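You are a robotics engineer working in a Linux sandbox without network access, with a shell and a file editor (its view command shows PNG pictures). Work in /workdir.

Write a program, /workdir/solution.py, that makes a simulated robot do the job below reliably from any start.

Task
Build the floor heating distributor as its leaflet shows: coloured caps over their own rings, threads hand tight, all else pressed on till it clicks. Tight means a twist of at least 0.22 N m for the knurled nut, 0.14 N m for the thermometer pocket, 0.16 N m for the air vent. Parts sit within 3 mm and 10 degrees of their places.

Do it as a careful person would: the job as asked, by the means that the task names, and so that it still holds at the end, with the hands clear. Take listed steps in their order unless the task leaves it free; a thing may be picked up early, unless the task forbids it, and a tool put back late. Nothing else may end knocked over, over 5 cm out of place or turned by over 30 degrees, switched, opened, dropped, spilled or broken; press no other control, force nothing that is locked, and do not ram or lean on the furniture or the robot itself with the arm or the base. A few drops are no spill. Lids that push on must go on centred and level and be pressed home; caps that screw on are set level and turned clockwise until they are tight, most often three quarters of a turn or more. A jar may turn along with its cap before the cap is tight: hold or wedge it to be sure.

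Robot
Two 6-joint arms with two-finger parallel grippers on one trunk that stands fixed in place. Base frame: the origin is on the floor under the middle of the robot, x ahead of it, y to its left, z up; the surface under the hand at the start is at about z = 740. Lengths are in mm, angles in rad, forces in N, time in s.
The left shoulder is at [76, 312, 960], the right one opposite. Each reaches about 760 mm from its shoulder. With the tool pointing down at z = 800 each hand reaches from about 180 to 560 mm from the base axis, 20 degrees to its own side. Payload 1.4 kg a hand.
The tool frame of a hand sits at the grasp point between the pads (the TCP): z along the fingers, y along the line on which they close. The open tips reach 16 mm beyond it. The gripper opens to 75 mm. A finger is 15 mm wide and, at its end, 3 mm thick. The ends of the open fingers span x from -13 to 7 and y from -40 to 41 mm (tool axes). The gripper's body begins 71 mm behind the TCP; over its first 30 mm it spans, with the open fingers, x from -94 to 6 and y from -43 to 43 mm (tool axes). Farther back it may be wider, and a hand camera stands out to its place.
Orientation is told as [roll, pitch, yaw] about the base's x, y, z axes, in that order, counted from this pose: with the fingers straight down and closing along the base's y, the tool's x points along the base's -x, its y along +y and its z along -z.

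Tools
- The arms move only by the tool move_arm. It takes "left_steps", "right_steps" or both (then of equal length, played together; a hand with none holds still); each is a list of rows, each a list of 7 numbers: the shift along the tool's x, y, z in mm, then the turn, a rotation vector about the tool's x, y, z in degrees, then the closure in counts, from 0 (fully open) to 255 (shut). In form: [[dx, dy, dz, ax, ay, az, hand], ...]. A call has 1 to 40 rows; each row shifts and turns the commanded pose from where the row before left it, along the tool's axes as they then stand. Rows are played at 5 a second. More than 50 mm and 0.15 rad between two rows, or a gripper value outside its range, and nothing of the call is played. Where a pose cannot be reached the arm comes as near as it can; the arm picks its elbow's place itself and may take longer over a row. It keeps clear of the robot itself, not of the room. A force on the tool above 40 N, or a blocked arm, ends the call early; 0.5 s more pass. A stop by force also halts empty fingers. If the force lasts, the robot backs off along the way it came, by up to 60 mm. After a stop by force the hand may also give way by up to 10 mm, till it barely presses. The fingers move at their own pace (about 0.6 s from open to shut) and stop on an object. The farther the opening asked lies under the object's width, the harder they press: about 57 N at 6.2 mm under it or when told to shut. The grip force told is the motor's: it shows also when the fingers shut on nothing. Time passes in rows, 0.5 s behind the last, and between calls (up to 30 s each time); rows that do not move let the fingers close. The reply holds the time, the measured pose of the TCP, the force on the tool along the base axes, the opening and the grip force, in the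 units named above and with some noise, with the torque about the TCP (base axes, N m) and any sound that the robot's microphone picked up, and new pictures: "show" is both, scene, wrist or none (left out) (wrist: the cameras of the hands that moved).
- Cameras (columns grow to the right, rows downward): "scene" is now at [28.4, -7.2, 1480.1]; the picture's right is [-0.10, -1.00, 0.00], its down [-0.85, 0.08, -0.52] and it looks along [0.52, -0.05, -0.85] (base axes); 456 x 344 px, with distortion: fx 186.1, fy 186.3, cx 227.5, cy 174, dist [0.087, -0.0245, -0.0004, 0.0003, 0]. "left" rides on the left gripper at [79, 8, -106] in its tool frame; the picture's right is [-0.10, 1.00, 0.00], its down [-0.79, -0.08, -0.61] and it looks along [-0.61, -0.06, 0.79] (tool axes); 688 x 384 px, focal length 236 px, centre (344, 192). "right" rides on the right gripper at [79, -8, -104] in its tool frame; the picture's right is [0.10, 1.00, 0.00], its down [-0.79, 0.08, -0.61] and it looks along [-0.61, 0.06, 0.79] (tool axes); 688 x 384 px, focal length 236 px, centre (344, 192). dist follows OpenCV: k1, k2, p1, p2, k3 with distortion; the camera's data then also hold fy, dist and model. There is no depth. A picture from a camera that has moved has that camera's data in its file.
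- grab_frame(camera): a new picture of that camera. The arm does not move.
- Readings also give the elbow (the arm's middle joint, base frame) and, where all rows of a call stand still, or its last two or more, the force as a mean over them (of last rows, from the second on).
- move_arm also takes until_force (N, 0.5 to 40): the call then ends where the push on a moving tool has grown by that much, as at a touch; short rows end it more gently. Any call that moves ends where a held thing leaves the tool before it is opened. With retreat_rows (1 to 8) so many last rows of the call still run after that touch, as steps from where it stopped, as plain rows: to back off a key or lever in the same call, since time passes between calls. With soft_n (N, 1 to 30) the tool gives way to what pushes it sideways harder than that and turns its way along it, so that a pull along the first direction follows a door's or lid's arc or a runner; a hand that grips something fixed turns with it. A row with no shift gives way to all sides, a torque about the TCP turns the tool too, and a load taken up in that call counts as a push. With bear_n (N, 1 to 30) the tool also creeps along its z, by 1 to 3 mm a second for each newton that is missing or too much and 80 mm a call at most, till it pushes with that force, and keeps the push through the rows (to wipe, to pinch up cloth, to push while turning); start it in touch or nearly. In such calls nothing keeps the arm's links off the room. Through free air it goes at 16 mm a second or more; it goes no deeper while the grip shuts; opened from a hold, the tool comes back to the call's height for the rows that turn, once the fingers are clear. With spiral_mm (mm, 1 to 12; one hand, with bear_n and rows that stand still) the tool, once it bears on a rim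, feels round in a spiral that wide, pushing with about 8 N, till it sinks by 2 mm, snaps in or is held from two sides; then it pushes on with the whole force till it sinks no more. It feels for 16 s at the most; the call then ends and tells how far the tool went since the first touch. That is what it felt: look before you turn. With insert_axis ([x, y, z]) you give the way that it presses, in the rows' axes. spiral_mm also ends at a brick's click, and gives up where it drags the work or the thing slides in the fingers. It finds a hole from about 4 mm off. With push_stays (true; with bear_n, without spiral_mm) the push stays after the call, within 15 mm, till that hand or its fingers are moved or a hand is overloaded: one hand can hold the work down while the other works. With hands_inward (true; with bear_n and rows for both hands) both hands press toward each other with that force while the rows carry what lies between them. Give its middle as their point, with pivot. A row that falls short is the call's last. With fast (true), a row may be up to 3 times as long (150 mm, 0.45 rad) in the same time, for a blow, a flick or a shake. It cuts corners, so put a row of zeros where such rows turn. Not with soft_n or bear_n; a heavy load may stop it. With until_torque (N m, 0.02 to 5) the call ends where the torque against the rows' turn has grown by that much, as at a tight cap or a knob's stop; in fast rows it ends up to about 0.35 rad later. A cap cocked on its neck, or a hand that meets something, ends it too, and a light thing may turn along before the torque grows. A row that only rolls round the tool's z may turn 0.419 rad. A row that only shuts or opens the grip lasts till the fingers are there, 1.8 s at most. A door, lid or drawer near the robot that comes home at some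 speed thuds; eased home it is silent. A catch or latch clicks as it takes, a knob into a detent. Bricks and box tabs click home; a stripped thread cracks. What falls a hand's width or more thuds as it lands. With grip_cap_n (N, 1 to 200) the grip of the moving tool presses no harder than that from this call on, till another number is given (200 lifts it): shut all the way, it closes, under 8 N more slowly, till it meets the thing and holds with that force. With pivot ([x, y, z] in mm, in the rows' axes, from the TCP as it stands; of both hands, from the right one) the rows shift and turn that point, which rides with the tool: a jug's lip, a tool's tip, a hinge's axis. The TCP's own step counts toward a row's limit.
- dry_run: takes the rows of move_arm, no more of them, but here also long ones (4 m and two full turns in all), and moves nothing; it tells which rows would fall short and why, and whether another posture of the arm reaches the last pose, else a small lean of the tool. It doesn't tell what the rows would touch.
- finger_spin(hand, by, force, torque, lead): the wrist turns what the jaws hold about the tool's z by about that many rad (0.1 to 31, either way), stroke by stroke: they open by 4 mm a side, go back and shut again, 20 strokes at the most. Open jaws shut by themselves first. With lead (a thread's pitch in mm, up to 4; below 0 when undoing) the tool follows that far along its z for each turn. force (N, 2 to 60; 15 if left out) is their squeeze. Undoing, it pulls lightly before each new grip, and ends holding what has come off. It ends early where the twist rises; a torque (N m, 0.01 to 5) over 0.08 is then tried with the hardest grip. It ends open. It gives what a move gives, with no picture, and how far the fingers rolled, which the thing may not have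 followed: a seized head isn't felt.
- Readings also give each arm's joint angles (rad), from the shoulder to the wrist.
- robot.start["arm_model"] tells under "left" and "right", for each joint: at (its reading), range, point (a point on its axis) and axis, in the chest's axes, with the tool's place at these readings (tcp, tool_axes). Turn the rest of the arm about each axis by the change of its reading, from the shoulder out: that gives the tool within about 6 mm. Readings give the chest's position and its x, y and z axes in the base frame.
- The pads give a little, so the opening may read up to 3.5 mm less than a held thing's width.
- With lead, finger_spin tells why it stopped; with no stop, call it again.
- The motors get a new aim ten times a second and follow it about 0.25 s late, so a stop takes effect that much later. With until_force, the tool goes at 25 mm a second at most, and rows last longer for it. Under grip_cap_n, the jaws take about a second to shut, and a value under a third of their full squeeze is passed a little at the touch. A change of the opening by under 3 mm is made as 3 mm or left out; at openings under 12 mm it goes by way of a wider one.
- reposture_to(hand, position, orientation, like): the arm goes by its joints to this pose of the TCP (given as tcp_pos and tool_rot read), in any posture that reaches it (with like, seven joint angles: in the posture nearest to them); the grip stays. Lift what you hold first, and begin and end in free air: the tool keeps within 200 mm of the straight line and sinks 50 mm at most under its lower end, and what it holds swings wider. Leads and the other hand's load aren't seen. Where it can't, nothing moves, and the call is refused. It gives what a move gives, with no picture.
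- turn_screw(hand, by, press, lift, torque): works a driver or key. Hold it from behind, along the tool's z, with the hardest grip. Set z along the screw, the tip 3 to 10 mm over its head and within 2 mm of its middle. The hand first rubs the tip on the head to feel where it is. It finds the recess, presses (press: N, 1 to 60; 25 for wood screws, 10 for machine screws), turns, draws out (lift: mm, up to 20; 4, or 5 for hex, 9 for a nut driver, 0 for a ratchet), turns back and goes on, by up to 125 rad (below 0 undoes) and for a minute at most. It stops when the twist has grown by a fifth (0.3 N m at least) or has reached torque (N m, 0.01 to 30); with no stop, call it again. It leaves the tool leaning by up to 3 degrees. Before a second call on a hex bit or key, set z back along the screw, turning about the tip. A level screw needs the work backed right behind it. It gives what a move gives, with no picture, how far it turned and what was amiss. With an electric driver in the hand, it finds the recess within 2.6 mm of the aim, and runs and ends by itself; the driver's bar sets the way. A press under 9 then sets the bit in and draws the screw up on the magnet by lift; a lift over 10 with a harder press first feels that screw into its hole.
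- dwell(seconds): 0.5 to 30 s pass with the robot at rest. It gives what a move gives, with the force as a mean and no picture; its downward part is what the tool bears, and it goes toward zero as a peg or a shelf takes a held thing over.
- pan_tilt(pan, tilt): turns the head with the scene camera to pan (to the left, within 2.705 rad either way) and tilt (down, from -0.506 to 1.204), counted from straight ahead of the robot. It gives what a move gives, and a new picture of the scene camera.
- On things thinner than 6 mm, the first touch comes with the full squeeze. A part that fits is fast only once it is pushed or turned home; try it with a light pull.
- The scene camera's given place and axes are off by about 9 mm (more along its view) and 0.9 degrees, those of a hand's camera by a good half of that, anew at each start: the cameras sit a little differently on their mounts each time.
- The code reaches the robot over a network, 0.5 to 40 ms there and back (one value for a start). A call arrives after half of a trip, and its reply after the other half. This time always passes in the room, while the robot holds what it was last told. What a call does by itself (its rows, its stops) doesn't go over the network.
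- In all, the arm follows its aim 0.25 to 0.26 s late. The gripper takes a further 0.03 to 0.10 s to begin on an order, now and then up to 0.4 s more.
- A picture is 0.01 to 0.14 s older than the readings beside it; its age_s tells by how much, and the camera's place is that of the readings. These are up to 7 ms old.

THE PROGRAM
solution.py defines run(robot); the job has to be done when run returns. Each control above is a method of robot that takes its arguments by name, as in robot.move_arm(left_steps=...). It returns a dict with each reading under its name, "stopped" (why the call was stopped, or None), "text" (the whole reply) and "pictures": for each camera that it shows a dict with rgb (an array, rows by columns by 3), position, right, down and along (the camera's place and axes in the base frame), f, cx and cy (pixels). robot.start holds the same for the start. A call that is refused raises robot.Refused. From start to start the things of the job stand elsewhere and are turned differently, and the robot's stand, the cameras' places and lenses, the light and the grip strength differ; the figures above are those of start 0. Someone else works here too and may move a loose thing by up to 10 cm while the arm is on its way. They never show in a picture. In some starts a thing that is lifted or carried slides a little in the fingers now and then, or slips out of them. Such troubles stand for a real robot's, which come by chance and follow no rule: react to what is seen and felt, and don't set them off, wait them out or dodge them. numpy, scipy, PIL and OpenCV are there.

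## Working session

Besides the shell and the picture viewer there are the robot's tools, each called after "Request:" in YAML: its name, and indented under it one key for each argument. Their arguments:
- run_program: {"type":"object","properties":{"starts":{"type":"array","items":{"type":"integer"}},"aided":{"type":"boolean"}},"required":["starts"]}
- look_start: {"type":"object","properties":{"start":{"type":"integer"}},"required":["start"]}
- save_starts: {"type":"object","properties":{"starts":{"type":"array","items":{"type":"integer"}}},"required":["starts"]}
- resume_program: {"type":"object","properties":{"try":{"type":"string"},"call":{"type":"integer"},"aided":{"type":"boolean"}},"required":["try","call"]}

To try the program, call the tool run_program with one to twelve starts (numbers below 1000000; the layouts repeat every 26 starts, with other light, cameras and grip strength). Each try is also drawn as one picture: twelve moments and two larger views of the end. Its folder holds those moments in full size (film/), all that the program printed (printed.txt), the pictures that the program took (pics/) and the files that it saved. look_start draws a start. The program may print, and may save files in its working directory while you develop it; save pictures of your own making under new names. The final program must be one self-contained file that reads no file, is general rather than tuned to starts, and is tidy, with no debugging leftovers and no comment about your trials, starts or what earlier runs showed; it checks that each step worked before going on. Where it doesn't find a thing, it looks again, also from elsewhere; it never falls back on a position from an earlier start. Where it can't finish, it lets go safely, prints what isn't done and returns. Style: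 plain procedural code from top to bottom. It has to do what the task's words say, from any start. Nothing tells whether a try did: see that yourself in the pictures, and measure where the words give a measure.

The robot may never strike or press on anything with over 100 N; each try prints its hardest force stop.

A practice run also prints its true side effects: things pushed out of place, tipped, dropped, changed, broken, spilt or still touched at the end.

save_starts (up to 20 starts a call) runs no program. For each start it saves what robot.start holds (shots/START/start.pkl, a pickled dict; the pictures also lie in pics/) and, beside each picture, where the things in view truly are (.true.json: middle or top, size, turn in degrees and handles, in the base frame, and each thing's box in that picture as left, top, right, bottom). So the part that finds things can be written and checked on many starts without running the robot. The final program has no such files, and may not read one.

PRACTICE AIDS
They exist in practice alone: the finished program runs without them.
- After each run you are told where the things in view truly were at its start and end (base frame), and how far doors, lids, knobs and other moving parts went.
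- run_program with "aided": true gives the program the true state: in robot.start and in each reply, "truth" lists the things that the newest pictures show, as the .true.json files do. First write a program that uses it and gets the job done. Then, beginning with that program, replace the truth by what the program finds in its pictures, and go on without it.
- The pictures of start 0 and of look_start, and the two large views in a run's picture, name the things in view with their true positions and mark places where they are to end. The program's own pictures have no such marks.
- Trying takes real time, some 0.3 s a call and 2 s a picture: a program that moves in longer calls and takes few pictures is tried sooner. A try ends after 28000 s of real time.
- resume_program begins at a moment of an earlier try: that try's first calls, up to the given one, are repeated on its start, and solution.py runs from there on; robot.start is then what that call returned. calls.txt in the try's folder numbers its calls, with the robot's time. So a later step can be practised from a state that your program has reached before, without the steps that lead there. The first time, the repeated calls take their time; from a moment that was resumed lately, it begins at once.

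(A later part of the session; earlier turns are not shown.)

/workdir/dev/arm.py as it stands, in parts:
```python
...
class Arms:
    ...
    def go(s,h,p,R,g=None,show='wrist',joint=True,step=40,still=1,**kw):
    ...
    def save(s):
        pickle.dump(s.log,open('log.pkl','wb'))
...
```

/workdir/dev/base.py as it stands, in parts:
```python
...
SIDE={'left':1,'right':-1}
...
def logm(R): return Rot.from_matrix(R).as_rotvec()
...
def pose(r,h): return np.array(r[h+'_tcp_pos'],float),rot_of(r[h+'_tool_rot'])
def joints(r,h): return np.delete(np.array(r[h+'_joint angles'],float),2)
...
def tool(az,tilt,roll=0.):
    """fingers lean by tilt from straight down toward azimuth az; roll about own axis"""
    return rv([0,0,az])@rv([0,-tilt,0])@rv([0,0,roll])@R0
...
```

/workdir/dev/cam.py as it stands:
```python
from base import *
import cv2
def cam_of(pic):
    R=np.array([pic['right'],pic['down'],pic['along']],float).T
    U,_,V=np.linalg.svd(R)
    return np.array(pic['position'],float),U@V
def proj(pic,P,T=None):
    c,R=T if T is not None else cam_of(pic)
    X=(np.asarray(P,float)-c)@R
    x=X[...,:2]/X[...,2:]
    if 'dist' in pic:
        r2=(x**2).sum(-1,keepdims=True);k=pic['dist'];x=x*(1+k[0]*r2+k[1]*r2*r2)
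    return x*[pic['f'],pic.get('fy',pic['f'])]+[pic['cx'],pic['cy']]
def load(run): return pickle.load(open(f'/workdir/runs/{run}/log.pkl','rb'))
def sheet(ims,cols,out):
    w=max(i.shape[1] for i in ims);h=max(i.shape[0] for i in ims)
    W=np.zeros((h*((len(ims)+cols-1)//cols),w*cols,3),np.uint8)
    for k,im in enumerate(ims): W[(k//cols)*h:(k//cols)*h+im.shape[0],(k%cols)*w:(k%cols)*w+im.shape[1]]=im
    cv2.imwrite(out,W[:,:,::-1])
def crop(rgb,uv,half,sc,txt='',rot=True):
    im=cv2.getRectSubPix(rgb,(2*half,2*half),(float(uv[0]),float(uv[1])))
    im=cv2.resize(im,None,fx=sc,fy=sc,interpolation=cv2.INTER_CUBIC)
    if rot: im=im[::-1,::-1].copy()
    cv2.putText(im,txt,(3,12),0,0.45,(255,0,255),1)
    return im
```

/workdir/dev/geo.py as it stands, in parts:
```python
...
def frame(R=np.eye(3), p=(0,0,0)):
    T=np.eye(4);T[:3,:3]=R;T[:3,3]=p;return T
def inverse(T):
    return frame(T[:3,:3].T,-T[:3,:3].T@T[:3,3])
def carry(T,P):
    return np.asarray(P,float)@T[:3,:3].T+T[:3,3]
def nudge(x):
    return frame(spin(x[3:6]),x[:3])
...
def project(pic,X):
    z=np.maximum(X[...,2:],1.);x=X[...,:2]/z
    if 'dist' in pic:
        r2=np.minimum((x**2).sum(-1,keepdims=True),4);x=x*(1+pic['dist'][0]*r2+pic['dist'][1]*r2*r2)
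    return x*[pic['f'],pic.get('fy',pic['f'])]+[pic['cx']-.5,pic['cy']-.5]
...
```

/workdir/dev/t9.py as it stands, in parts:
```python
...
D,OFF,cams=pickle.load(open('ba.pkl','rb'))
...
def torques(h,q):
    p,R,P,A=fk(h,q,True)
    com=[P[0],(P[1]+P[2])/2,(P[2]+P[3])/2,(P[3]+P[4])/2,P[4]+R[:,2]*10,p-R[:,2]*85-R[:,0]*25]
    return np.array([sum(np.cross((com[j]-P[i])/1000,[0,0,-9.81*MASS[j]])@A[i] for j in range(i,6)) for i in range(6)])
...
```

```bash
cd /workdir/dev; export OMP_NUM_THREADS=1 OPENBLAS_NUM_THREADS=1; cat > t9b.py <<'EOF'
from t6 import *
from scipy.optimize import least_squares
exec(open('t9.py').read().split('for s in OFF')[0].split('least_squares')[1])
for s in OFF:
    L=load(f'007_start{s}')
    for h in SIDE:
        data=[]
        for k,r in enumerate(L):
            if h in r['pictures']:
                pic=r['pictures'][h];c,R=cam_of(pic);q=joints(r,h);p,Rt=pose(r,h);q=ik(h,p,Rt)[0]
                data.append((cams[s,k],q,np.tanh((q-joints(L[k-1],h))/.02),torques(h,q),inverse(frame(Rt,p))@frame(R,c)))
        Mn=frame(data[0][4][:3,:3],np.median([d[4][:3,3] for d in data],0))
        sg=np.r_[[.04]*6,[7]*3,[.012]*3,[3]*3,[.02]*3,[.004,.004,.004,.015,.015,.015],[.002]*6]
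        def res(z,on):
            x=z*sg*on;o=[]
            for C,q,dr,tq,_ in data:
                p,R=fk(h,q+x[:6]+x[18:24]*tq+x[24:30]*dr);B=frame(p=(60,300*SIDE[h],920))
                T=B@nudge(x[12:18])@inverse(B)@frame(R,p)@nudge(x[6:12])@Mn
                o.append(np.r_[C[:3,3]-T[:3,3],logm(C[:3,:3]@T[:3,:3].T)*150])
            return np.r_[np.ravel(o),z*.3]
        print(s,h,Mn[:3,3],np.std([d[4][:3,3] for d in data],0))
        for nm,on in (('omb',np.r_[[1]*18,[0]*12]),('+sag',np.r_[[1]*24,[0]*6]),('+lash',np.ones(30))):
            S=least_squares(res,np.zeros(30),args=(on,),loss='soft_l1',f_scale=.4);r=S.fun[:-30].reshape(-1,6);ok=np.abs(r).max(1)<3;x=S.x*sg
            print('  %-6s'%nm,ok.sum(),np.sqrt((r[ok]**2).mean(0)))
        print('     off',np.degrees(x[:6]),'mount',x[6:9],np.degrees(x[9:12]),'base',x[12:15],np.degrees(x[15:18]),'\n     sag',np.degrees(x[18:24]),'lash',np.degrees(x[24:]))
EOF
python3 t9b.py
```

```text
0 left [  79.22    7.4  -105.84] [0.26 0.25 0.16]
  omb    17 [0.23 0.63 0.52 0.19 0.35 0.38]
  +sag   17 [0.22 0.58 0.51 0.16 0.19 0.39]
  +lash  17 [0.22 0.59 0.27 0.18 0.25 0.35]
     off [-0.11 -0.23 -0.14  1.25 -0.94  1.72] mount [-2.63  1.78  1.41] [ 0.3   0.33 -0.15] base [ 4.52  3.11 -1.83] [ 0.07 -0.51  0.03] 
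     sag [-0.    0.04  0.04  0.15  0.06  0.02] lash [-0.   -0.06  0.01 -0.   -0.07 -0.03]
0 right [  79.13   -7.56 -103.97] [0.2  0.2  0.22]
  omb    17 [0.48 0.82 0.46 0.2  0.48 0.35]
  +sag   17 [0.35 0.72 0.44 0.2  0.37 0.29]
  +lash  17 [0.3  0.72 0.31 0.18 0.29 0.27]
     off [-0.03  0.55 -0.99 -0.25 -0.62  2.36] mount [  2.5   -5.86 -14.58] [-0.07 -0.18  0.21] base [ 1.07 -3.12  1.15] [ 0.08 -1.34 -0.01] 
     sag [-0.    0.04  0.24  0.16  0.76  0.  ] lash [-0.02 -0.07 -0.04  0.   -0.08 -0.01]
8 left [  79.4     7.2  -105.95] [0.35 0.25 0.18]
  omb    17 [0.32 0.46 0.3  0.23 0.39 0.31]
  +sag   17 [0.31 0.38 0.26 0.16 0.16 0.31]
  +lash  17 [0.3  0.36 0.25 0.16 0.16 0.3 ]
     off [-0.1  -0.08 -0.26 -0.29 -0.42 -0.26] mount [1.21 0.27 0.07] [-0.13 -0.01  0.02] base [ 0.23  0.39 -0.96] [ 0.1  -0.65  0.02] 
     sag [ 0.    0.02  0.14  0.27  0.15 -0.  ] lash [-0.01 -0.02 -0.   -0.   -0.05  0.01]
8 right [  79.14   -7.69 -106.34] [0.12 0.28 0.2 ]
  omb    16 [0.4  0.95 0.46 0.18 0.54 0.35]
  +sag   16 [0.26 0.69 0.29 0.19 0.27 0.31]
  +lash  16 [0.24 0.66 0.3  0.17 0.28 0.26]
     off [-0.17 -0.32  0.5   0.16 -1.47 -2.54] mount [ 3.   -3.23 -3.67] [-0.73  0.43 -0.16] base [ 3.36 -0.27 -2.83] [-0.08 -1.16 -0.04] 
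     sag [0.   0.05 0.06 0.16 0.48 0.  ] lash [-0.   -0.03 -0.03 -0.02 -0.11 -0.01]
3 left [  79.32    7.77 -105.85] [0.15 0.31 0.15]
  omb    10 [0.64 1.07 0.64 0.49 0.26 0.62]
  +sag   10 [0.59 0.99 0.65 0.47 0.24 0.59]
  +lash  10 [0.56 0.9  0.63 0.45 0.33 0.64]
     off [-0.33 -0.45  1.   -1.9  -0.86  1.55] mount [-2.08 -3.9  -5.26] [ 0.16  0.5  -0.1 ] base [-3.65  1.73  0.38] [-0.08 -0.71  0.08] 
     sag [-0.    0.07 -0.09  0.39 -1.54  0.02] lash [ 0.06 -0.04 -0.04  0.08 -0.13 -0.07]
3 right [  79.49   -7.5  -106.54] [0.21 0.19 0.24]
  omb    9 [0.8  1.28 1.12 0.36 0.5  0.81]
  +sag   10 [1.21 0.9  0.79 0.55 0.38 1.17]
  +lash  10 [1.23 0.84 0.84 0.53 0.35 1.22]
     off [ 0.23 -0.41  0.03 -1.26  1.42  0.19] mount [-5.14 -0.22  6.44] [-0.68  0.15  0.02] base [-8.13  2.32 -0.98] [ 0.07 -0.58  0.06] 
     sag [-0.    0.07 -0.07  0.22  1.81 -0.01] lash [ 0.04 -0.04 -0.02 -0.01 -0.08  0.03]
21 left [  80.16    8.03 -106.27] [0.17 0.37 0.22]
  omb    17 [0.41 0.87 0.45 0.28 0.3  0.32]
  +sag   17 [0.44 0.68 0.36 0.2  0.22 0.32]
  +lash  17 [0.44 0.6  0.27 0.26 0.21 0.28]
     off [ 0.03  0.19 -0.66 -3.11  0.41  2.82] mount [ 6.83 -0.15  1.43] [-0.04  0.26 -0.19] base [-15.6    1.53  -0.31] [-0.12 -0.95 -0.01] 
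     sag [ 0.    0.05  0.06  0.29  0.18 -0.  ] lash [ 0.03 -0.03  0.01  0.04 -0.12  0.01]
21 right [  79.55   -8.   -106.66] [0.22 0.23 0.22]
  omb    15 [0.56 1.02 0.59 0.22 0.29 0.3 ]
  +sag   15 [0.73 0.84 0.52 0.24 0.23 0.27]
  +lash  15 [0.66 0.89 0.43 0.22 0.25 0.26]
     off [-0.01 -0.21 -0.3   3.58  0.18 -2.23] mount [-4.13  3.99 -1.19] [-0.46  0.52 -0.19] base [13.1   4.13 -7.41] [-0.12 -0.63 -0.  ] 
     sag [ 0.    0.05  0.04  0.2   1.   -0.  ] lash [-0.03 -0.03 -0.06 -0.04 -0.05 -0.06]
```

```bash
cd /workdir; cat > solution.py <<'EOF'
import sys; sys.path.insert(0,'/workdir/dev')
from arm import *
def run(robot):
    t0=time.time();sys.stdout=open('out.txt','w')
    A=Arms(robot);D=np.radians
    A.go('left',[250,480,980],tool(0,0),show=None);A.go('right',[250,-480,980],tool(0,0),show=None)
    for h in SIDE:
        s=SIDE[h]
        A.go(h,[420,250*s,900],tool(0,0),show=None)
        A.go(h,[330,200*s,850],tool(D(-30*s),D(-25)),show=None)
        for g in (0,64,128,192,255): A.go(h,[330,200*s,850],tool(D(-30*s),D(-25)),g=g,still=4)
        A.go(h,[420,250*s,900],tool(0,0),show=None,g=0)
    A.go('left',[480,80,880],tool(0,D(30)),show=None)
    A.go('right',[440,-110,930],tool(D(85),D(25)))
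    A.go('right',[400,-70,950],tool(D(85),D(35)))
    A.go('right',[480,-80,930],tool(D(95),D(35)))
    A.go('right',[440,-50,990],tool(D(90),D(15)))
    A.go('right',[440,-110,930],tool(D(85),D(25)),show=None)
    A.go('left',[480,80,880],tool(0,D(30)),show=None,g=255,still=4)
    A.go('right',[480,-50,930],tool(D(85),D(35)))
    A.go('right',[420,-70,950],tool(D(85),D(35)))
    A.save();print('T1',time.time(),time.time()-t0,flush=True)
EOF
```

```text
(no output)
```

Request:
run_program:
  starts: [8]

```text
start 8: the program ran to its end; ended at 46 s after 26 calls; force stops 0; side effects: none; picture: runs/008_start8/film.png
truly, at the start (base frame, mm): valve insert middle [701.0, 367.0, 779.0], turned -81.0 degrees; valve insert middle [463.0, 228.0, 770.0], turned 13.0 degrees; valve insert middle [476.0, 169.0, 752.0], turned -108.0 degrees; valve insert middle [473.0, 103.0, 770.0], turned 146.0 degrees; knurled nut middle [472.0, -385.0, 749.0], turned 128.0 degrees; knurled nut middle [566.0, -463.0, 758.0], turned 65.0 degrees; knurled nut middle [562.0, -378.0, 758.0], turned -146.0 degrees; knurled nut middle [624.0, -474.0, 758.0], turned 99.0 degrees; red valve cap middle [443.0, -32.0, 751.0], turned -58.0 degrees; yellow valve cap middle [422.0, 164.0, 751.0], turned -113.0 degrees; green valve cap middle [440.0, -152.0, 751.0], turned 166.0 degrees; blue valve cap middle [500.0, 36.0, 751.0], turned -23.0 degrees; thermometer pocket middle [525.0, 250.0, 754.0], turned -53.0 degrees; dial thermometer middle [460.0, 357.0, 762.0], turned -36.0 degrees; air vent middle [625.0, -310.0, 785.0], turned -90.0 degrees; vent cap middle [420.0, -216.0, 748.0], turned 144.0 degrees
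truly, at the end (base frame, mm): valve insert middle [701.0, 367.0, 779.0], turned -81.0 degrees; valve insert middle [463.0, 228.0, 770.0], turned 13.0 degrees; valve insert middle [476.0, 169.0, 752.0], turned -108.0 degrees; valve insert middle [473.0, 103.0, 770.0], turned 146.0 degrees; knurled nut middle [472.0, -385.0, 749.0], turned 128.0 degrees; knurled nut middle [566.0, -463.0, 758.0], turned 65.0 degrees; knurled nut middle [562.0, -378.0, 758.0], turned -146.0 degrees; red valve cap middle [443.0, -32.0, 751.0], turned -58.0 degrees; yellow valve cap middle [422.0, 164.0, 751.0], turned -113.0 degrees; green valve cap middle [440.0, -152.0, 751.0], turned 166.0 degrees; blue valve cap middle [500.0, 36.0, 751.0], turned -23.0 degrees; thermometer pocket middle [525.0, 250.0, 754.0], turned -53.0 degrees; dial thermometer middle [460.0, 357.0, 762.0], turned -36.0 degrees; air vent middle [625.0, -310.0, 785.0], turned -90.0 degrees; vent cap middle [420.0, -216.0, 748.0], turned 144.0 degrees; butterfly handle middle [483.0, -236.0, 749.0], turned 1.0 degrees
```

```bash
cd /workdir/dev; grep -v "stop=None \[\]" ../runs/008_start8/out.txt | cut -c1-300; cat > t3.py <<'EOF'
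from cam import *
L=load('008_start8')
I=[(k,h,p['rgb']) for k,r in enumerate(L) for h,p in r['pictures'].items()]
print([(k,h,L[k][h+'_gripper_width']) for k,h,_ in I])
g=lambda im:(255*(im/255.)**.55).astype(np.uint8)
sheet([cv2.resize(g(I[i][2][::-1,::-1][0:260,130:560]),None,fx=2.3,fy=2.3,interpolation=cv2.INTER_CUBIC) for i in (0,2,4,5)],2,'/workdir/v/a.png')
sheet([cv2.resize(g(im[::-1,::-1][60:,90:560]),None,fx=1.4,fy=1.4,interpolation=cv2.INTER_CUBIC) for _,_,im in I[10:]],3,'/workdir/v/b.png')
EOF
python3 t3.py
```

```text
UNREACHABLE right [440. -50. 990.] -0.013858427972904597
T1 1798440215.4591146 80.12109446525574
[(4, 'left', 75.0), (5, 'left', 56.0), (6, 'left', 37.0), (7, 'left', 19.0), (8, 'left', 0.0), (12, 'right', 75.0), (13, 'right', 56.0), (14, 'right', 37.0), (15, 'right', 19.0), (16, 'right', 0.0), (19, 'right', 75.0), (20, 'right', 75.0), (21, 'right', 75.0), (24, 'right', 75.0), (25, 'right', 75.0)]
```

View /workdir/v/a.png

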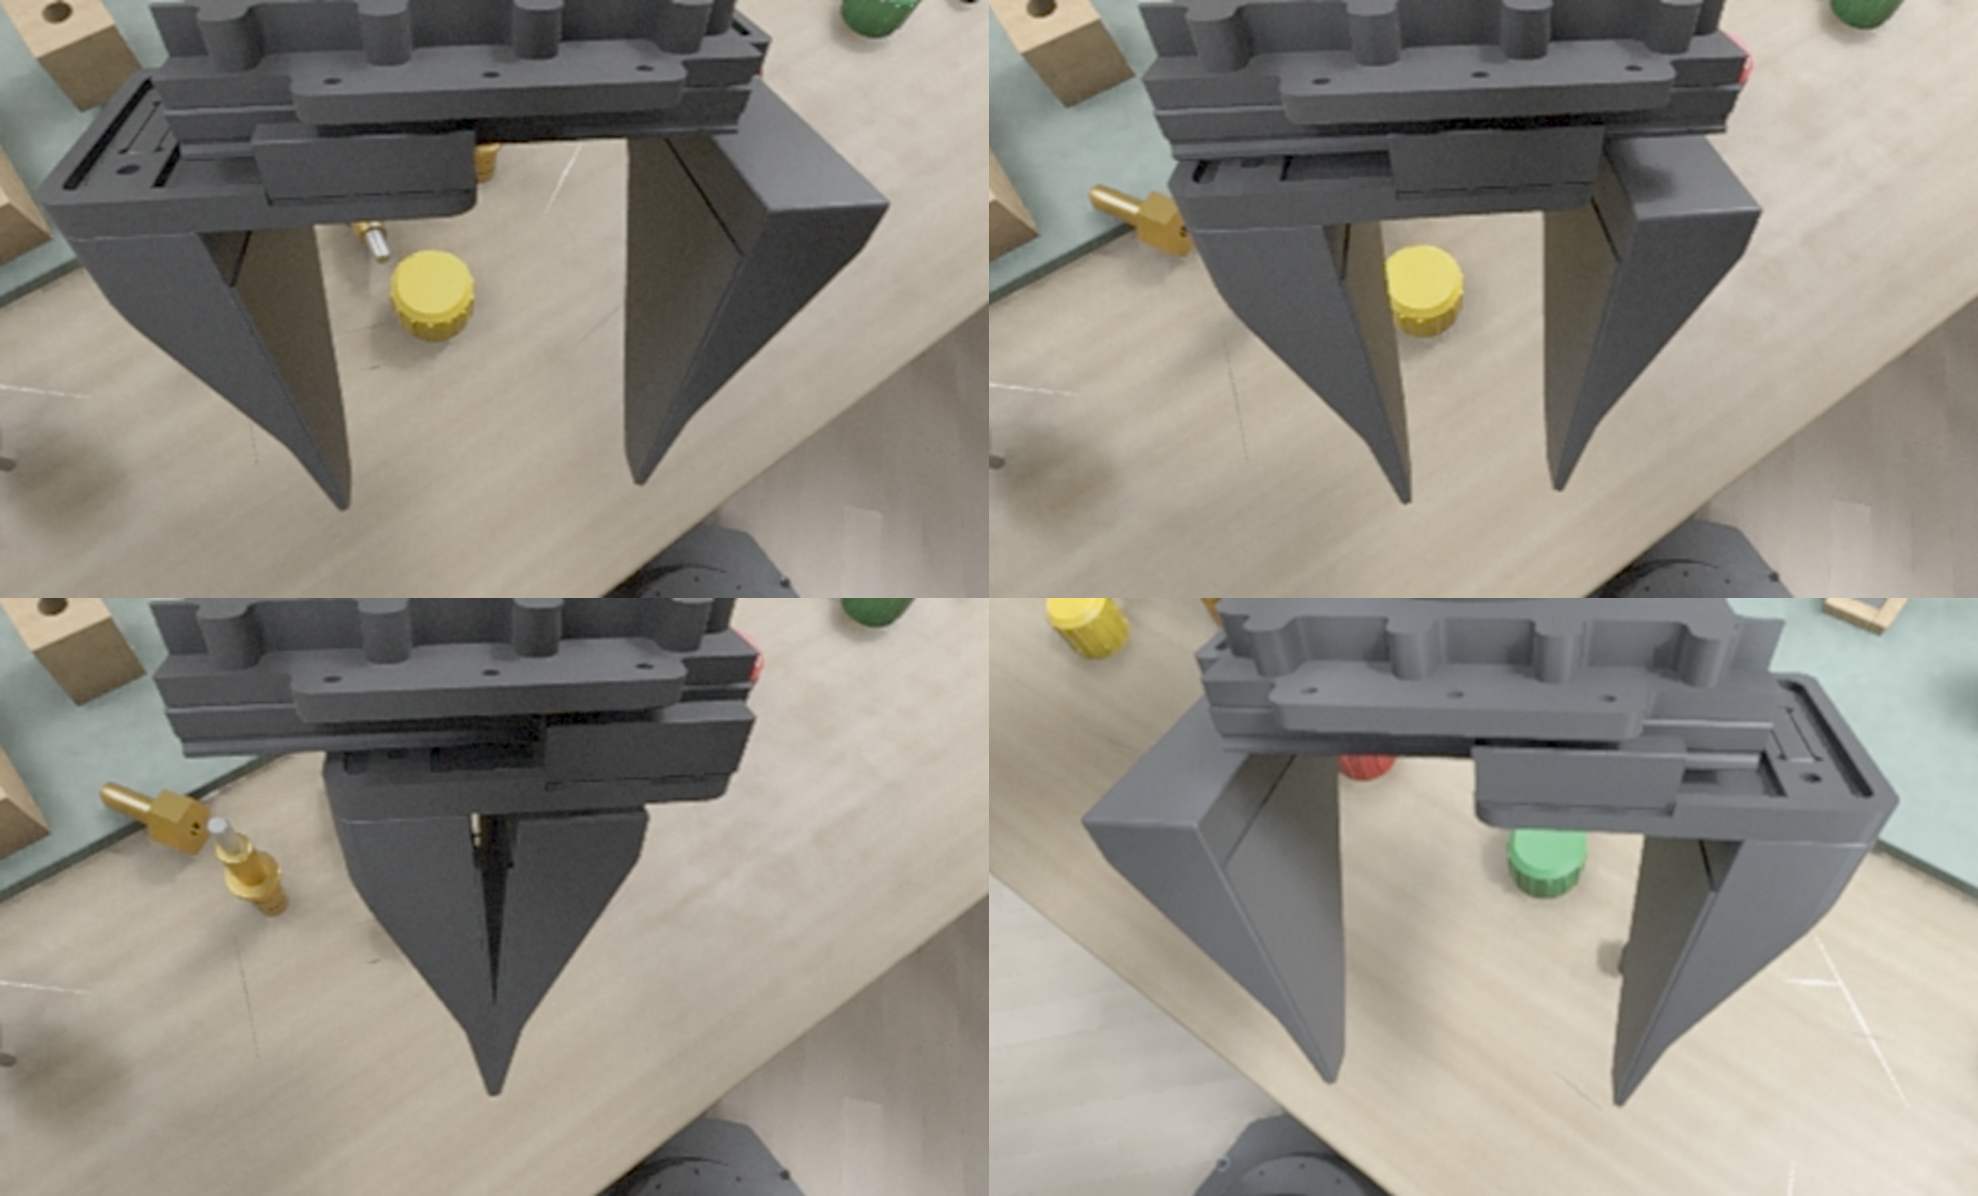

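View /workdir/v/b.png

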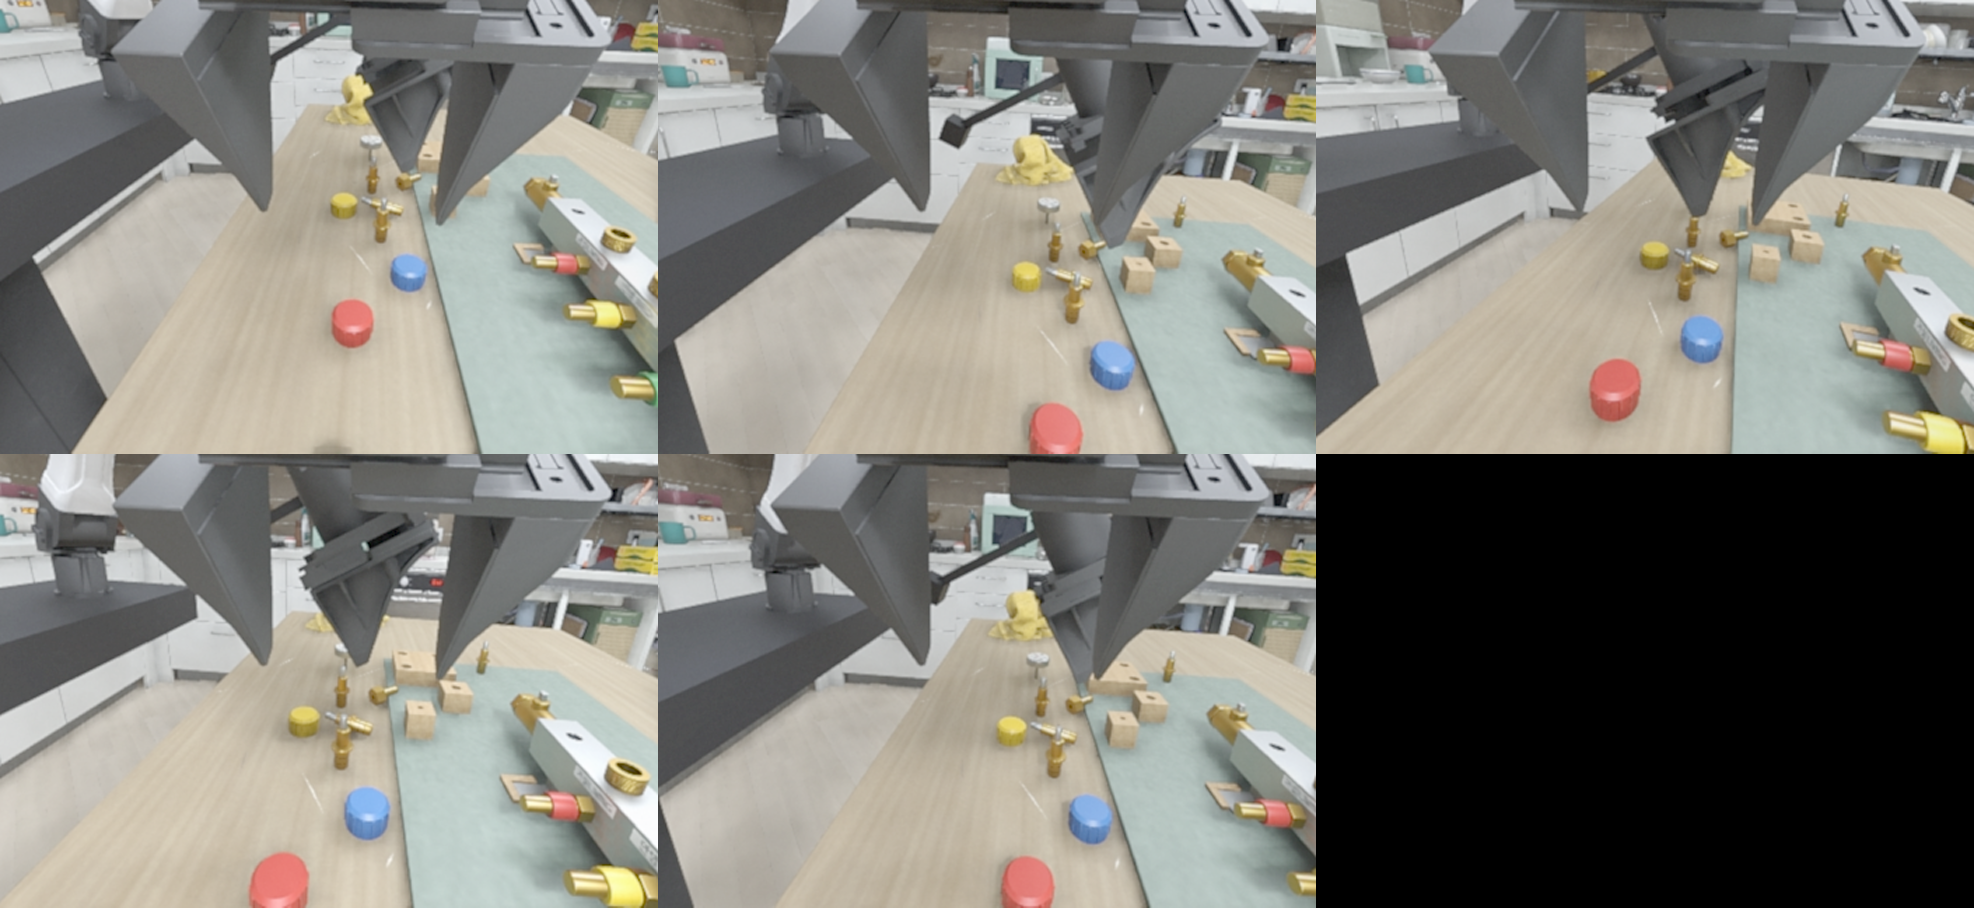

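```bash
cd /workdir/dev; export OMP_NUM_THREADS=1 OPENBLAS_NUM_THREADS=1; cat > t10.py <<'EOF'
from cam import *
from geo import *
from scipy.optimize import least_squares
L=load('008_start8');r=L[4];pic=r['pictures']['left'];p,R=pose(r,'left');c,Rc=cam_of(pic)
M=inverse(frame(R,p))@frame(Rc,c);print(M, np.degrees(Rot.from_matrix(M[:3,:3]).as_euler('xyz')),logm(M[:3,:3]))
r2=L[12];p,R=pose(r2,'right');c,Rc=cam_of(r2['pictures']['right']);M2=inverse(frame(R,p))@frame(Rc,c);print(M2.round(4),logm(M2[:3,:3]))
M[:3,3]+=[1,.3,0]
F={1:dict(tip=[(345,509),(418,502),(490,496)],kink=[(286,444),(378,442),(467,432)],mid=[(122,315),(237,305),(353,290)],top=[(76,237),(198,230),(338,224)],inn=[(233,287),(353,279),(481,270)],far=[(351,492),(423,485)],plate=[(41,203),(179,185)]),
-1:dict(tip=[(641,485),(571,490),(498,496)],kink=[(699,412),(612,418),(522,428)],mid=[(866,247),(757,253),(640,259)],top=[(888,204),(771,209),(648,217)],itop=[(768,211),(645,217)],inn=[(743,254),(629,261),(510,270)],far=[(626,457),(558,465)])}
px=lambda X,Y:np.array([687.5-130-X/2.3,383.5-Y/2.3])
for s in F:
    for n,o in F[s].items():
        S=least_squares(lambda P:np.concatenate([project(pic,carry(inverse(M),P+[0,s*w/2,0]))-px(*u) for u,w in zip(o,(75,37.3,0))]),[0,0,0.]);print(s,n,S.x,np.abs(S.fun).max().round(2))
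for s,pts in ((1,[(351,492),(349,450),(343,400),(335,340),(325,280),(315,226)]),(-1,[(626,457),(625,400),(626,300),(628,200),(627,140)])):
    for u in pts:
        d=M[:3,:3]@np.r_[(px(*u)-[343.5,191.5])/235.9,1];print(s,[(M[:3,3]+d*(s*y-M[1,3])/d[1]).round(1) for y in (37.5,39)])
EOF
python3 t10.py
```

```text
[[  -0.1    -0.79   -0.61   79.27]
 [   1.     -0.08   -0.06    7.63]
 [   0.     -0.61    0.79 -106.35]
 [   0.      0.      0.      1.  ]] [-37.72  -0.03  95.68] [-0.5  -0.55  1.6 ]
[[   0.1    -0.79   -0.61   78.94]
 [   1.      0.08    0.06   -7.46]
 [  -0.     -0.61    0.79 -106.76]
 [   0.      0.      0.      1.  ]] [-0.53 -0.48  1.42]
1 tip [ 5.07  0.99 14.64] 0.22
1 kink [  8.47   6.09 -16.91] 1.19
1 mid [  3.3   23.82 -49.2 ] 2.76
1 top [  2.95  23.96 -62.16] 3.35
1 inn [  8.14   2.8  -55.99] 1.85
1 far [ 0.28 -0.38 14.23] 0.23
1 plate [  0.75  26.09 -67.09] 2.48
-1 tip [ 6.71 -1.08 12.43] 0.38
-1 kink [ 10.46  -5.28 -20.03] 0.8
-1 mid [  7.72 -22.97 -56.09] 0.9
-1 top [  7.21 -22.71 -63.08] 0.57
-1 itop [  7.6   -3.37 -63.21] 0.14
-1 inn [  8.01  -2.14 -56.07] 0.62
-1 far [-2.71  0.37 13.58] 0.53
1 [array([-0.6, 37.5, 15.9]), array([-4.7, 39. , 22.1])]
1 [array([-10.5,  37.5,  10.4]), array([-15.1,  39. ,  16.3])]
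1 [array([-19.4,  37.5,   0.2]), array([-24.4,  39. ,   5.6])]
1 [array([-28.9,  37.5, -12.3]), array([-34.4,  39. ,  -7.5])]
1 [array([-35.9,  37.5, -25.4]), array([-41.8,  39. , -21.3])]
1 [array([-40.8,  37.5, -36.8]), array([-47. ,  39. , -33.2])]
-1 [array([ -3.7, -37.5,  14.4]), array([ -6.4, -39. ,  18.3])]
-1 [array([-14.1, -37.5,   2.5]), array([-17.2, -39. ,   6.1])]
-1 [array([-29.5, -37.5, -18.6]), array([-33.1, -39. , -15.7])]
-1 [array([-42.8, -37.5, -38. ]), array([-46.9, -39. , -35.8])]
-1 [array([-51.7, -37.5, -48.1]), array([-56.1, -39. , -46.2])]
```

```bash
cd /workdir; ls; ls dev runs; wc -l dev/*.py; cat dev/base.py dev/arm.py
```

```text
dev
pics
runs
shots
solution.py
start0
v
dev:
__pycache__
arm.py
ba.pkl
base.py
cam.py
cams.pkl
geo.py
kin0.py
models.py
mont.py
t1.py
t10.py
t2.py
t3.py
t4.py
t5.py
t6.py
t7.py
t8.py
t9.py
t9b.py

runs:
002_start1
004_start0
005_start0
006_start0
006_start21
006_start3
006_start8
007_start0
007_start21
007_start3
007_start8
008_start8
   22 dev/arm.py
   61 dev/base.py
   25 dev/cam.py
  110 dev/geo.py
   25 dev/kin0.py
   43 dev/models.py
   18 dev/mont.py
   18 dev/t1.py
   16 dev/t10.py
   15 dev/t2.py
    7 dev/t3.py
    8 dev/t4.py
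   25 dev/t5.py
   77 dev/t6.py
   48 dev/t7.py
    9 dev/t8.py
   31 dev/t9.py
   25 dev/t9b.py
  583 total
import numpy as np, time, os, sys, pickle
from scipy.spatial.transform import Rotation as Rot
np.set_printoptions(precision=2,suppress=True,linewidth=200)
R0=np.diag([-1.,1,-1])
SIDE={'left':1,'right':-1}
LO=np.array([-2.583,-1.536,0.035,-1.536,0.035,-2.059]);HI=np.array([3.019,2.059,3.054,1.536,3.107,2.059])
def rv(v): return Rot.from_rotvec(v).as_matrix()
def logm(R): return Rot.from_matrix(R).as_rotvec()
def rot_of(rpy): return Rot.from_euler('xyz',rpy).as_matrix()@R0
def pose(r,h): return np.array(r[h+'_tcp_pos'],float),rot_of(r[h+'_tool_rot'])
def joints(r,h): return np.delete(np.array(r[h+'_joint angles'],float),2)
def chain(h):
    s=SIDE[h]
    P=np.array([[60,300*s,960],[80,300*s,960],[80,300*s,1224],[20,300*s,1469],[20,300*s,1543],[20,300*s,1543.]])
    A=np.array([[0,0,-s],[0,1,0],[0,1,0],[0,1,0],[-s,0,0],[0,1,0.]])
    return P,A,np.array([64,133.7*s,1543]),np.array([[1,0,0],[0,0,s],[0,-s,0.]]).T
def fk(h,q,full=False):
    P,A,p,R=chain(h)
    Rc=np.eye(3);t=np.zeros(3);PP=[];AA=[]
    for i in range(6):
        PP.append(Rc@P[i]+t);AA.append(Rc@A[i])
        Ri=rv(A[i]*q[i]); t=t+Rc@(P[i]-Ri@P[i]);Rc=Rc@Ri
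    if full: return Rc@p+t,Rc@R,np.array(PP),np.array(AA)
    return Rc@p+t,Rc@R
def ik(h,p,R):
    """elbow-up solution; returns q, margin (rad; <0 unreachable)"""
    s=SIDE[h]
    W=p-44*R[:,0]-166.3*R[:,2]-np.array([60,300*s,960])
    az=np.arctan2(W[1],W[0]);Rz=rv([0,0,-az]);L=Rz@R;z=L[:,2]
    pitch=np.arctan2(z[0],z[2])%(2*np.pi)
    q5=np.arccos(np.clip(-s*z[1],-1,1))
    u=np.hypot(W[0],W[1])-20-74*np.sin(pitch);w=W[2]-74*np.cos(pitch)
    l1,l2=264,np.hypot(60,245);off=np.arctan2(60,245)
    c=(u*u+w*w-l1*l1-l2*l2)/(2*l1*l2)
    e=np.arccos(np.clip(c,-1,1))
    q2=np.arctan2(u,w)-np.arctan2(l2*np.sin(e),l1+l2*np.cos(e));q3=e+off
    x0=np.array([np.cos(pitch),0,-np.sin(pitch)])
    q6=-s*np.arctan2(np.cross(x0,L[:,0])@z,x0@L[:,0])
    q=np.array([-s*az,q2,q3,pitch-q2-q3,q5,q6])
    m=min((q-LO).min(),(HI-q).min(),e-0.25 if c<=1 else -0.25-(c-1)*5)
    return q,m
def tool(az,tilt,roll=0.):
    """fingers lean by tilt from straight down toward azimuth az; roll about own axis"""
    return rv([0,0,az])@rv([0,-tilt,0])@rv([0,0,roll])@R0
def rows_between(p0,Ra,p1,Rb,g,step=40,ang=0.13):
    w=logm(Ra.T@Rb)
    n=int(max(1,np.ceil(np.linalg.norm(p1-p0)/step),np.ceil(np.linalg.norm(w)/ang)))
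    rows=[];R=Ra
    for i in range(n):
        d=R.T@((p1-p0)/n)
        rows.append([*map(float,d),*map(float,np.degrees(w/n)),g])
        R=R@rv(w/n)
    return rows
def rows_joint(h,p0,Ra,p1,Rb,g,step=40,ang=0.12):
    q0,_=ik(h,p0,Ra);q1,m=ik(h,p1,Rb)
    n=1
    while True:
        T=[fk(h,q0+(q1-q0)*i/n) for i in range(n+1)];T[0]=(p0,Ra)
        if all(np.linalg.norm(b[0]-a[0])<step and np.linalg.norm(logm(a[1].T@b[1]))<ang for a,b in zip(T,T[1:])): break
        n+=1
    return [[*map(float,a[1].T@(b[0]-a[0])),*map(float,np.degrees(logm(a[1].T@b[1]))),g] for a,b in zip(T,T[1:])]
from base import *
class Arms:
    def __init__(s,robot):
        s.robot=robot;s.r=robot.start;s.cmd={h:pose(s.r,h) for h in SIDE};s.g={h:0 for h in SIDE};s.log=[]
    def note(s,h,tag,r):
        p,R=pose(r,h)
        extra=[l for l in r['text'].split('\n') if not l.startswith(('left_','right_','chest','head','time_s')) and 'allow a turn' not in l]
        print(f"[{len(s.log)}] t={r['time_s']} {tag} {h} p={p} err={p-s.cmd[h][0]} rerr={np.degrees(logm(R@s.cmd[h][1].T))} F={r[h+'_contact_force']} T={r[h+'_ft_torque']} w={r[h+'_gripper_width']} gf={r[h+'_gripper_force']} stop={r['stopped']} {extra}",flush=True)
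        s.log.append(dict(r,cmd=dict(s.cmd),tag=tag));s.r=r
    def go(s,h,p,R,g=None,show='wrist',joint=True,step=40,still=1,**kw):
        p=np.array(p,float)
        if g is not None: s.g[h]=g
        q,m=ik(h,p,R)
        if m<0.02: print('UNREACHABLE',h,p,m);return
        rows=(rows_joint(h,*s.cmd[h],p,R,s.g[h],step) if joint else rows_between(*s.cmd[h],p,R,s.g[h],step))+[[0,0,0,0,0,0,s.g[h]]]*still
        if show: kw['show']=show
        r=s.robot.move_arm(**{h+'_steps':rows},**kw)
        s.cmd[h]=(p,R);s.note(h,'go',r)
        return r
    def save(s):
        pickle.dump(s.log,open('log.pkl','wb'))
def azim(h,p): return np.arctan2(p[1]-300*SIDE[h],p[0]-60)
```

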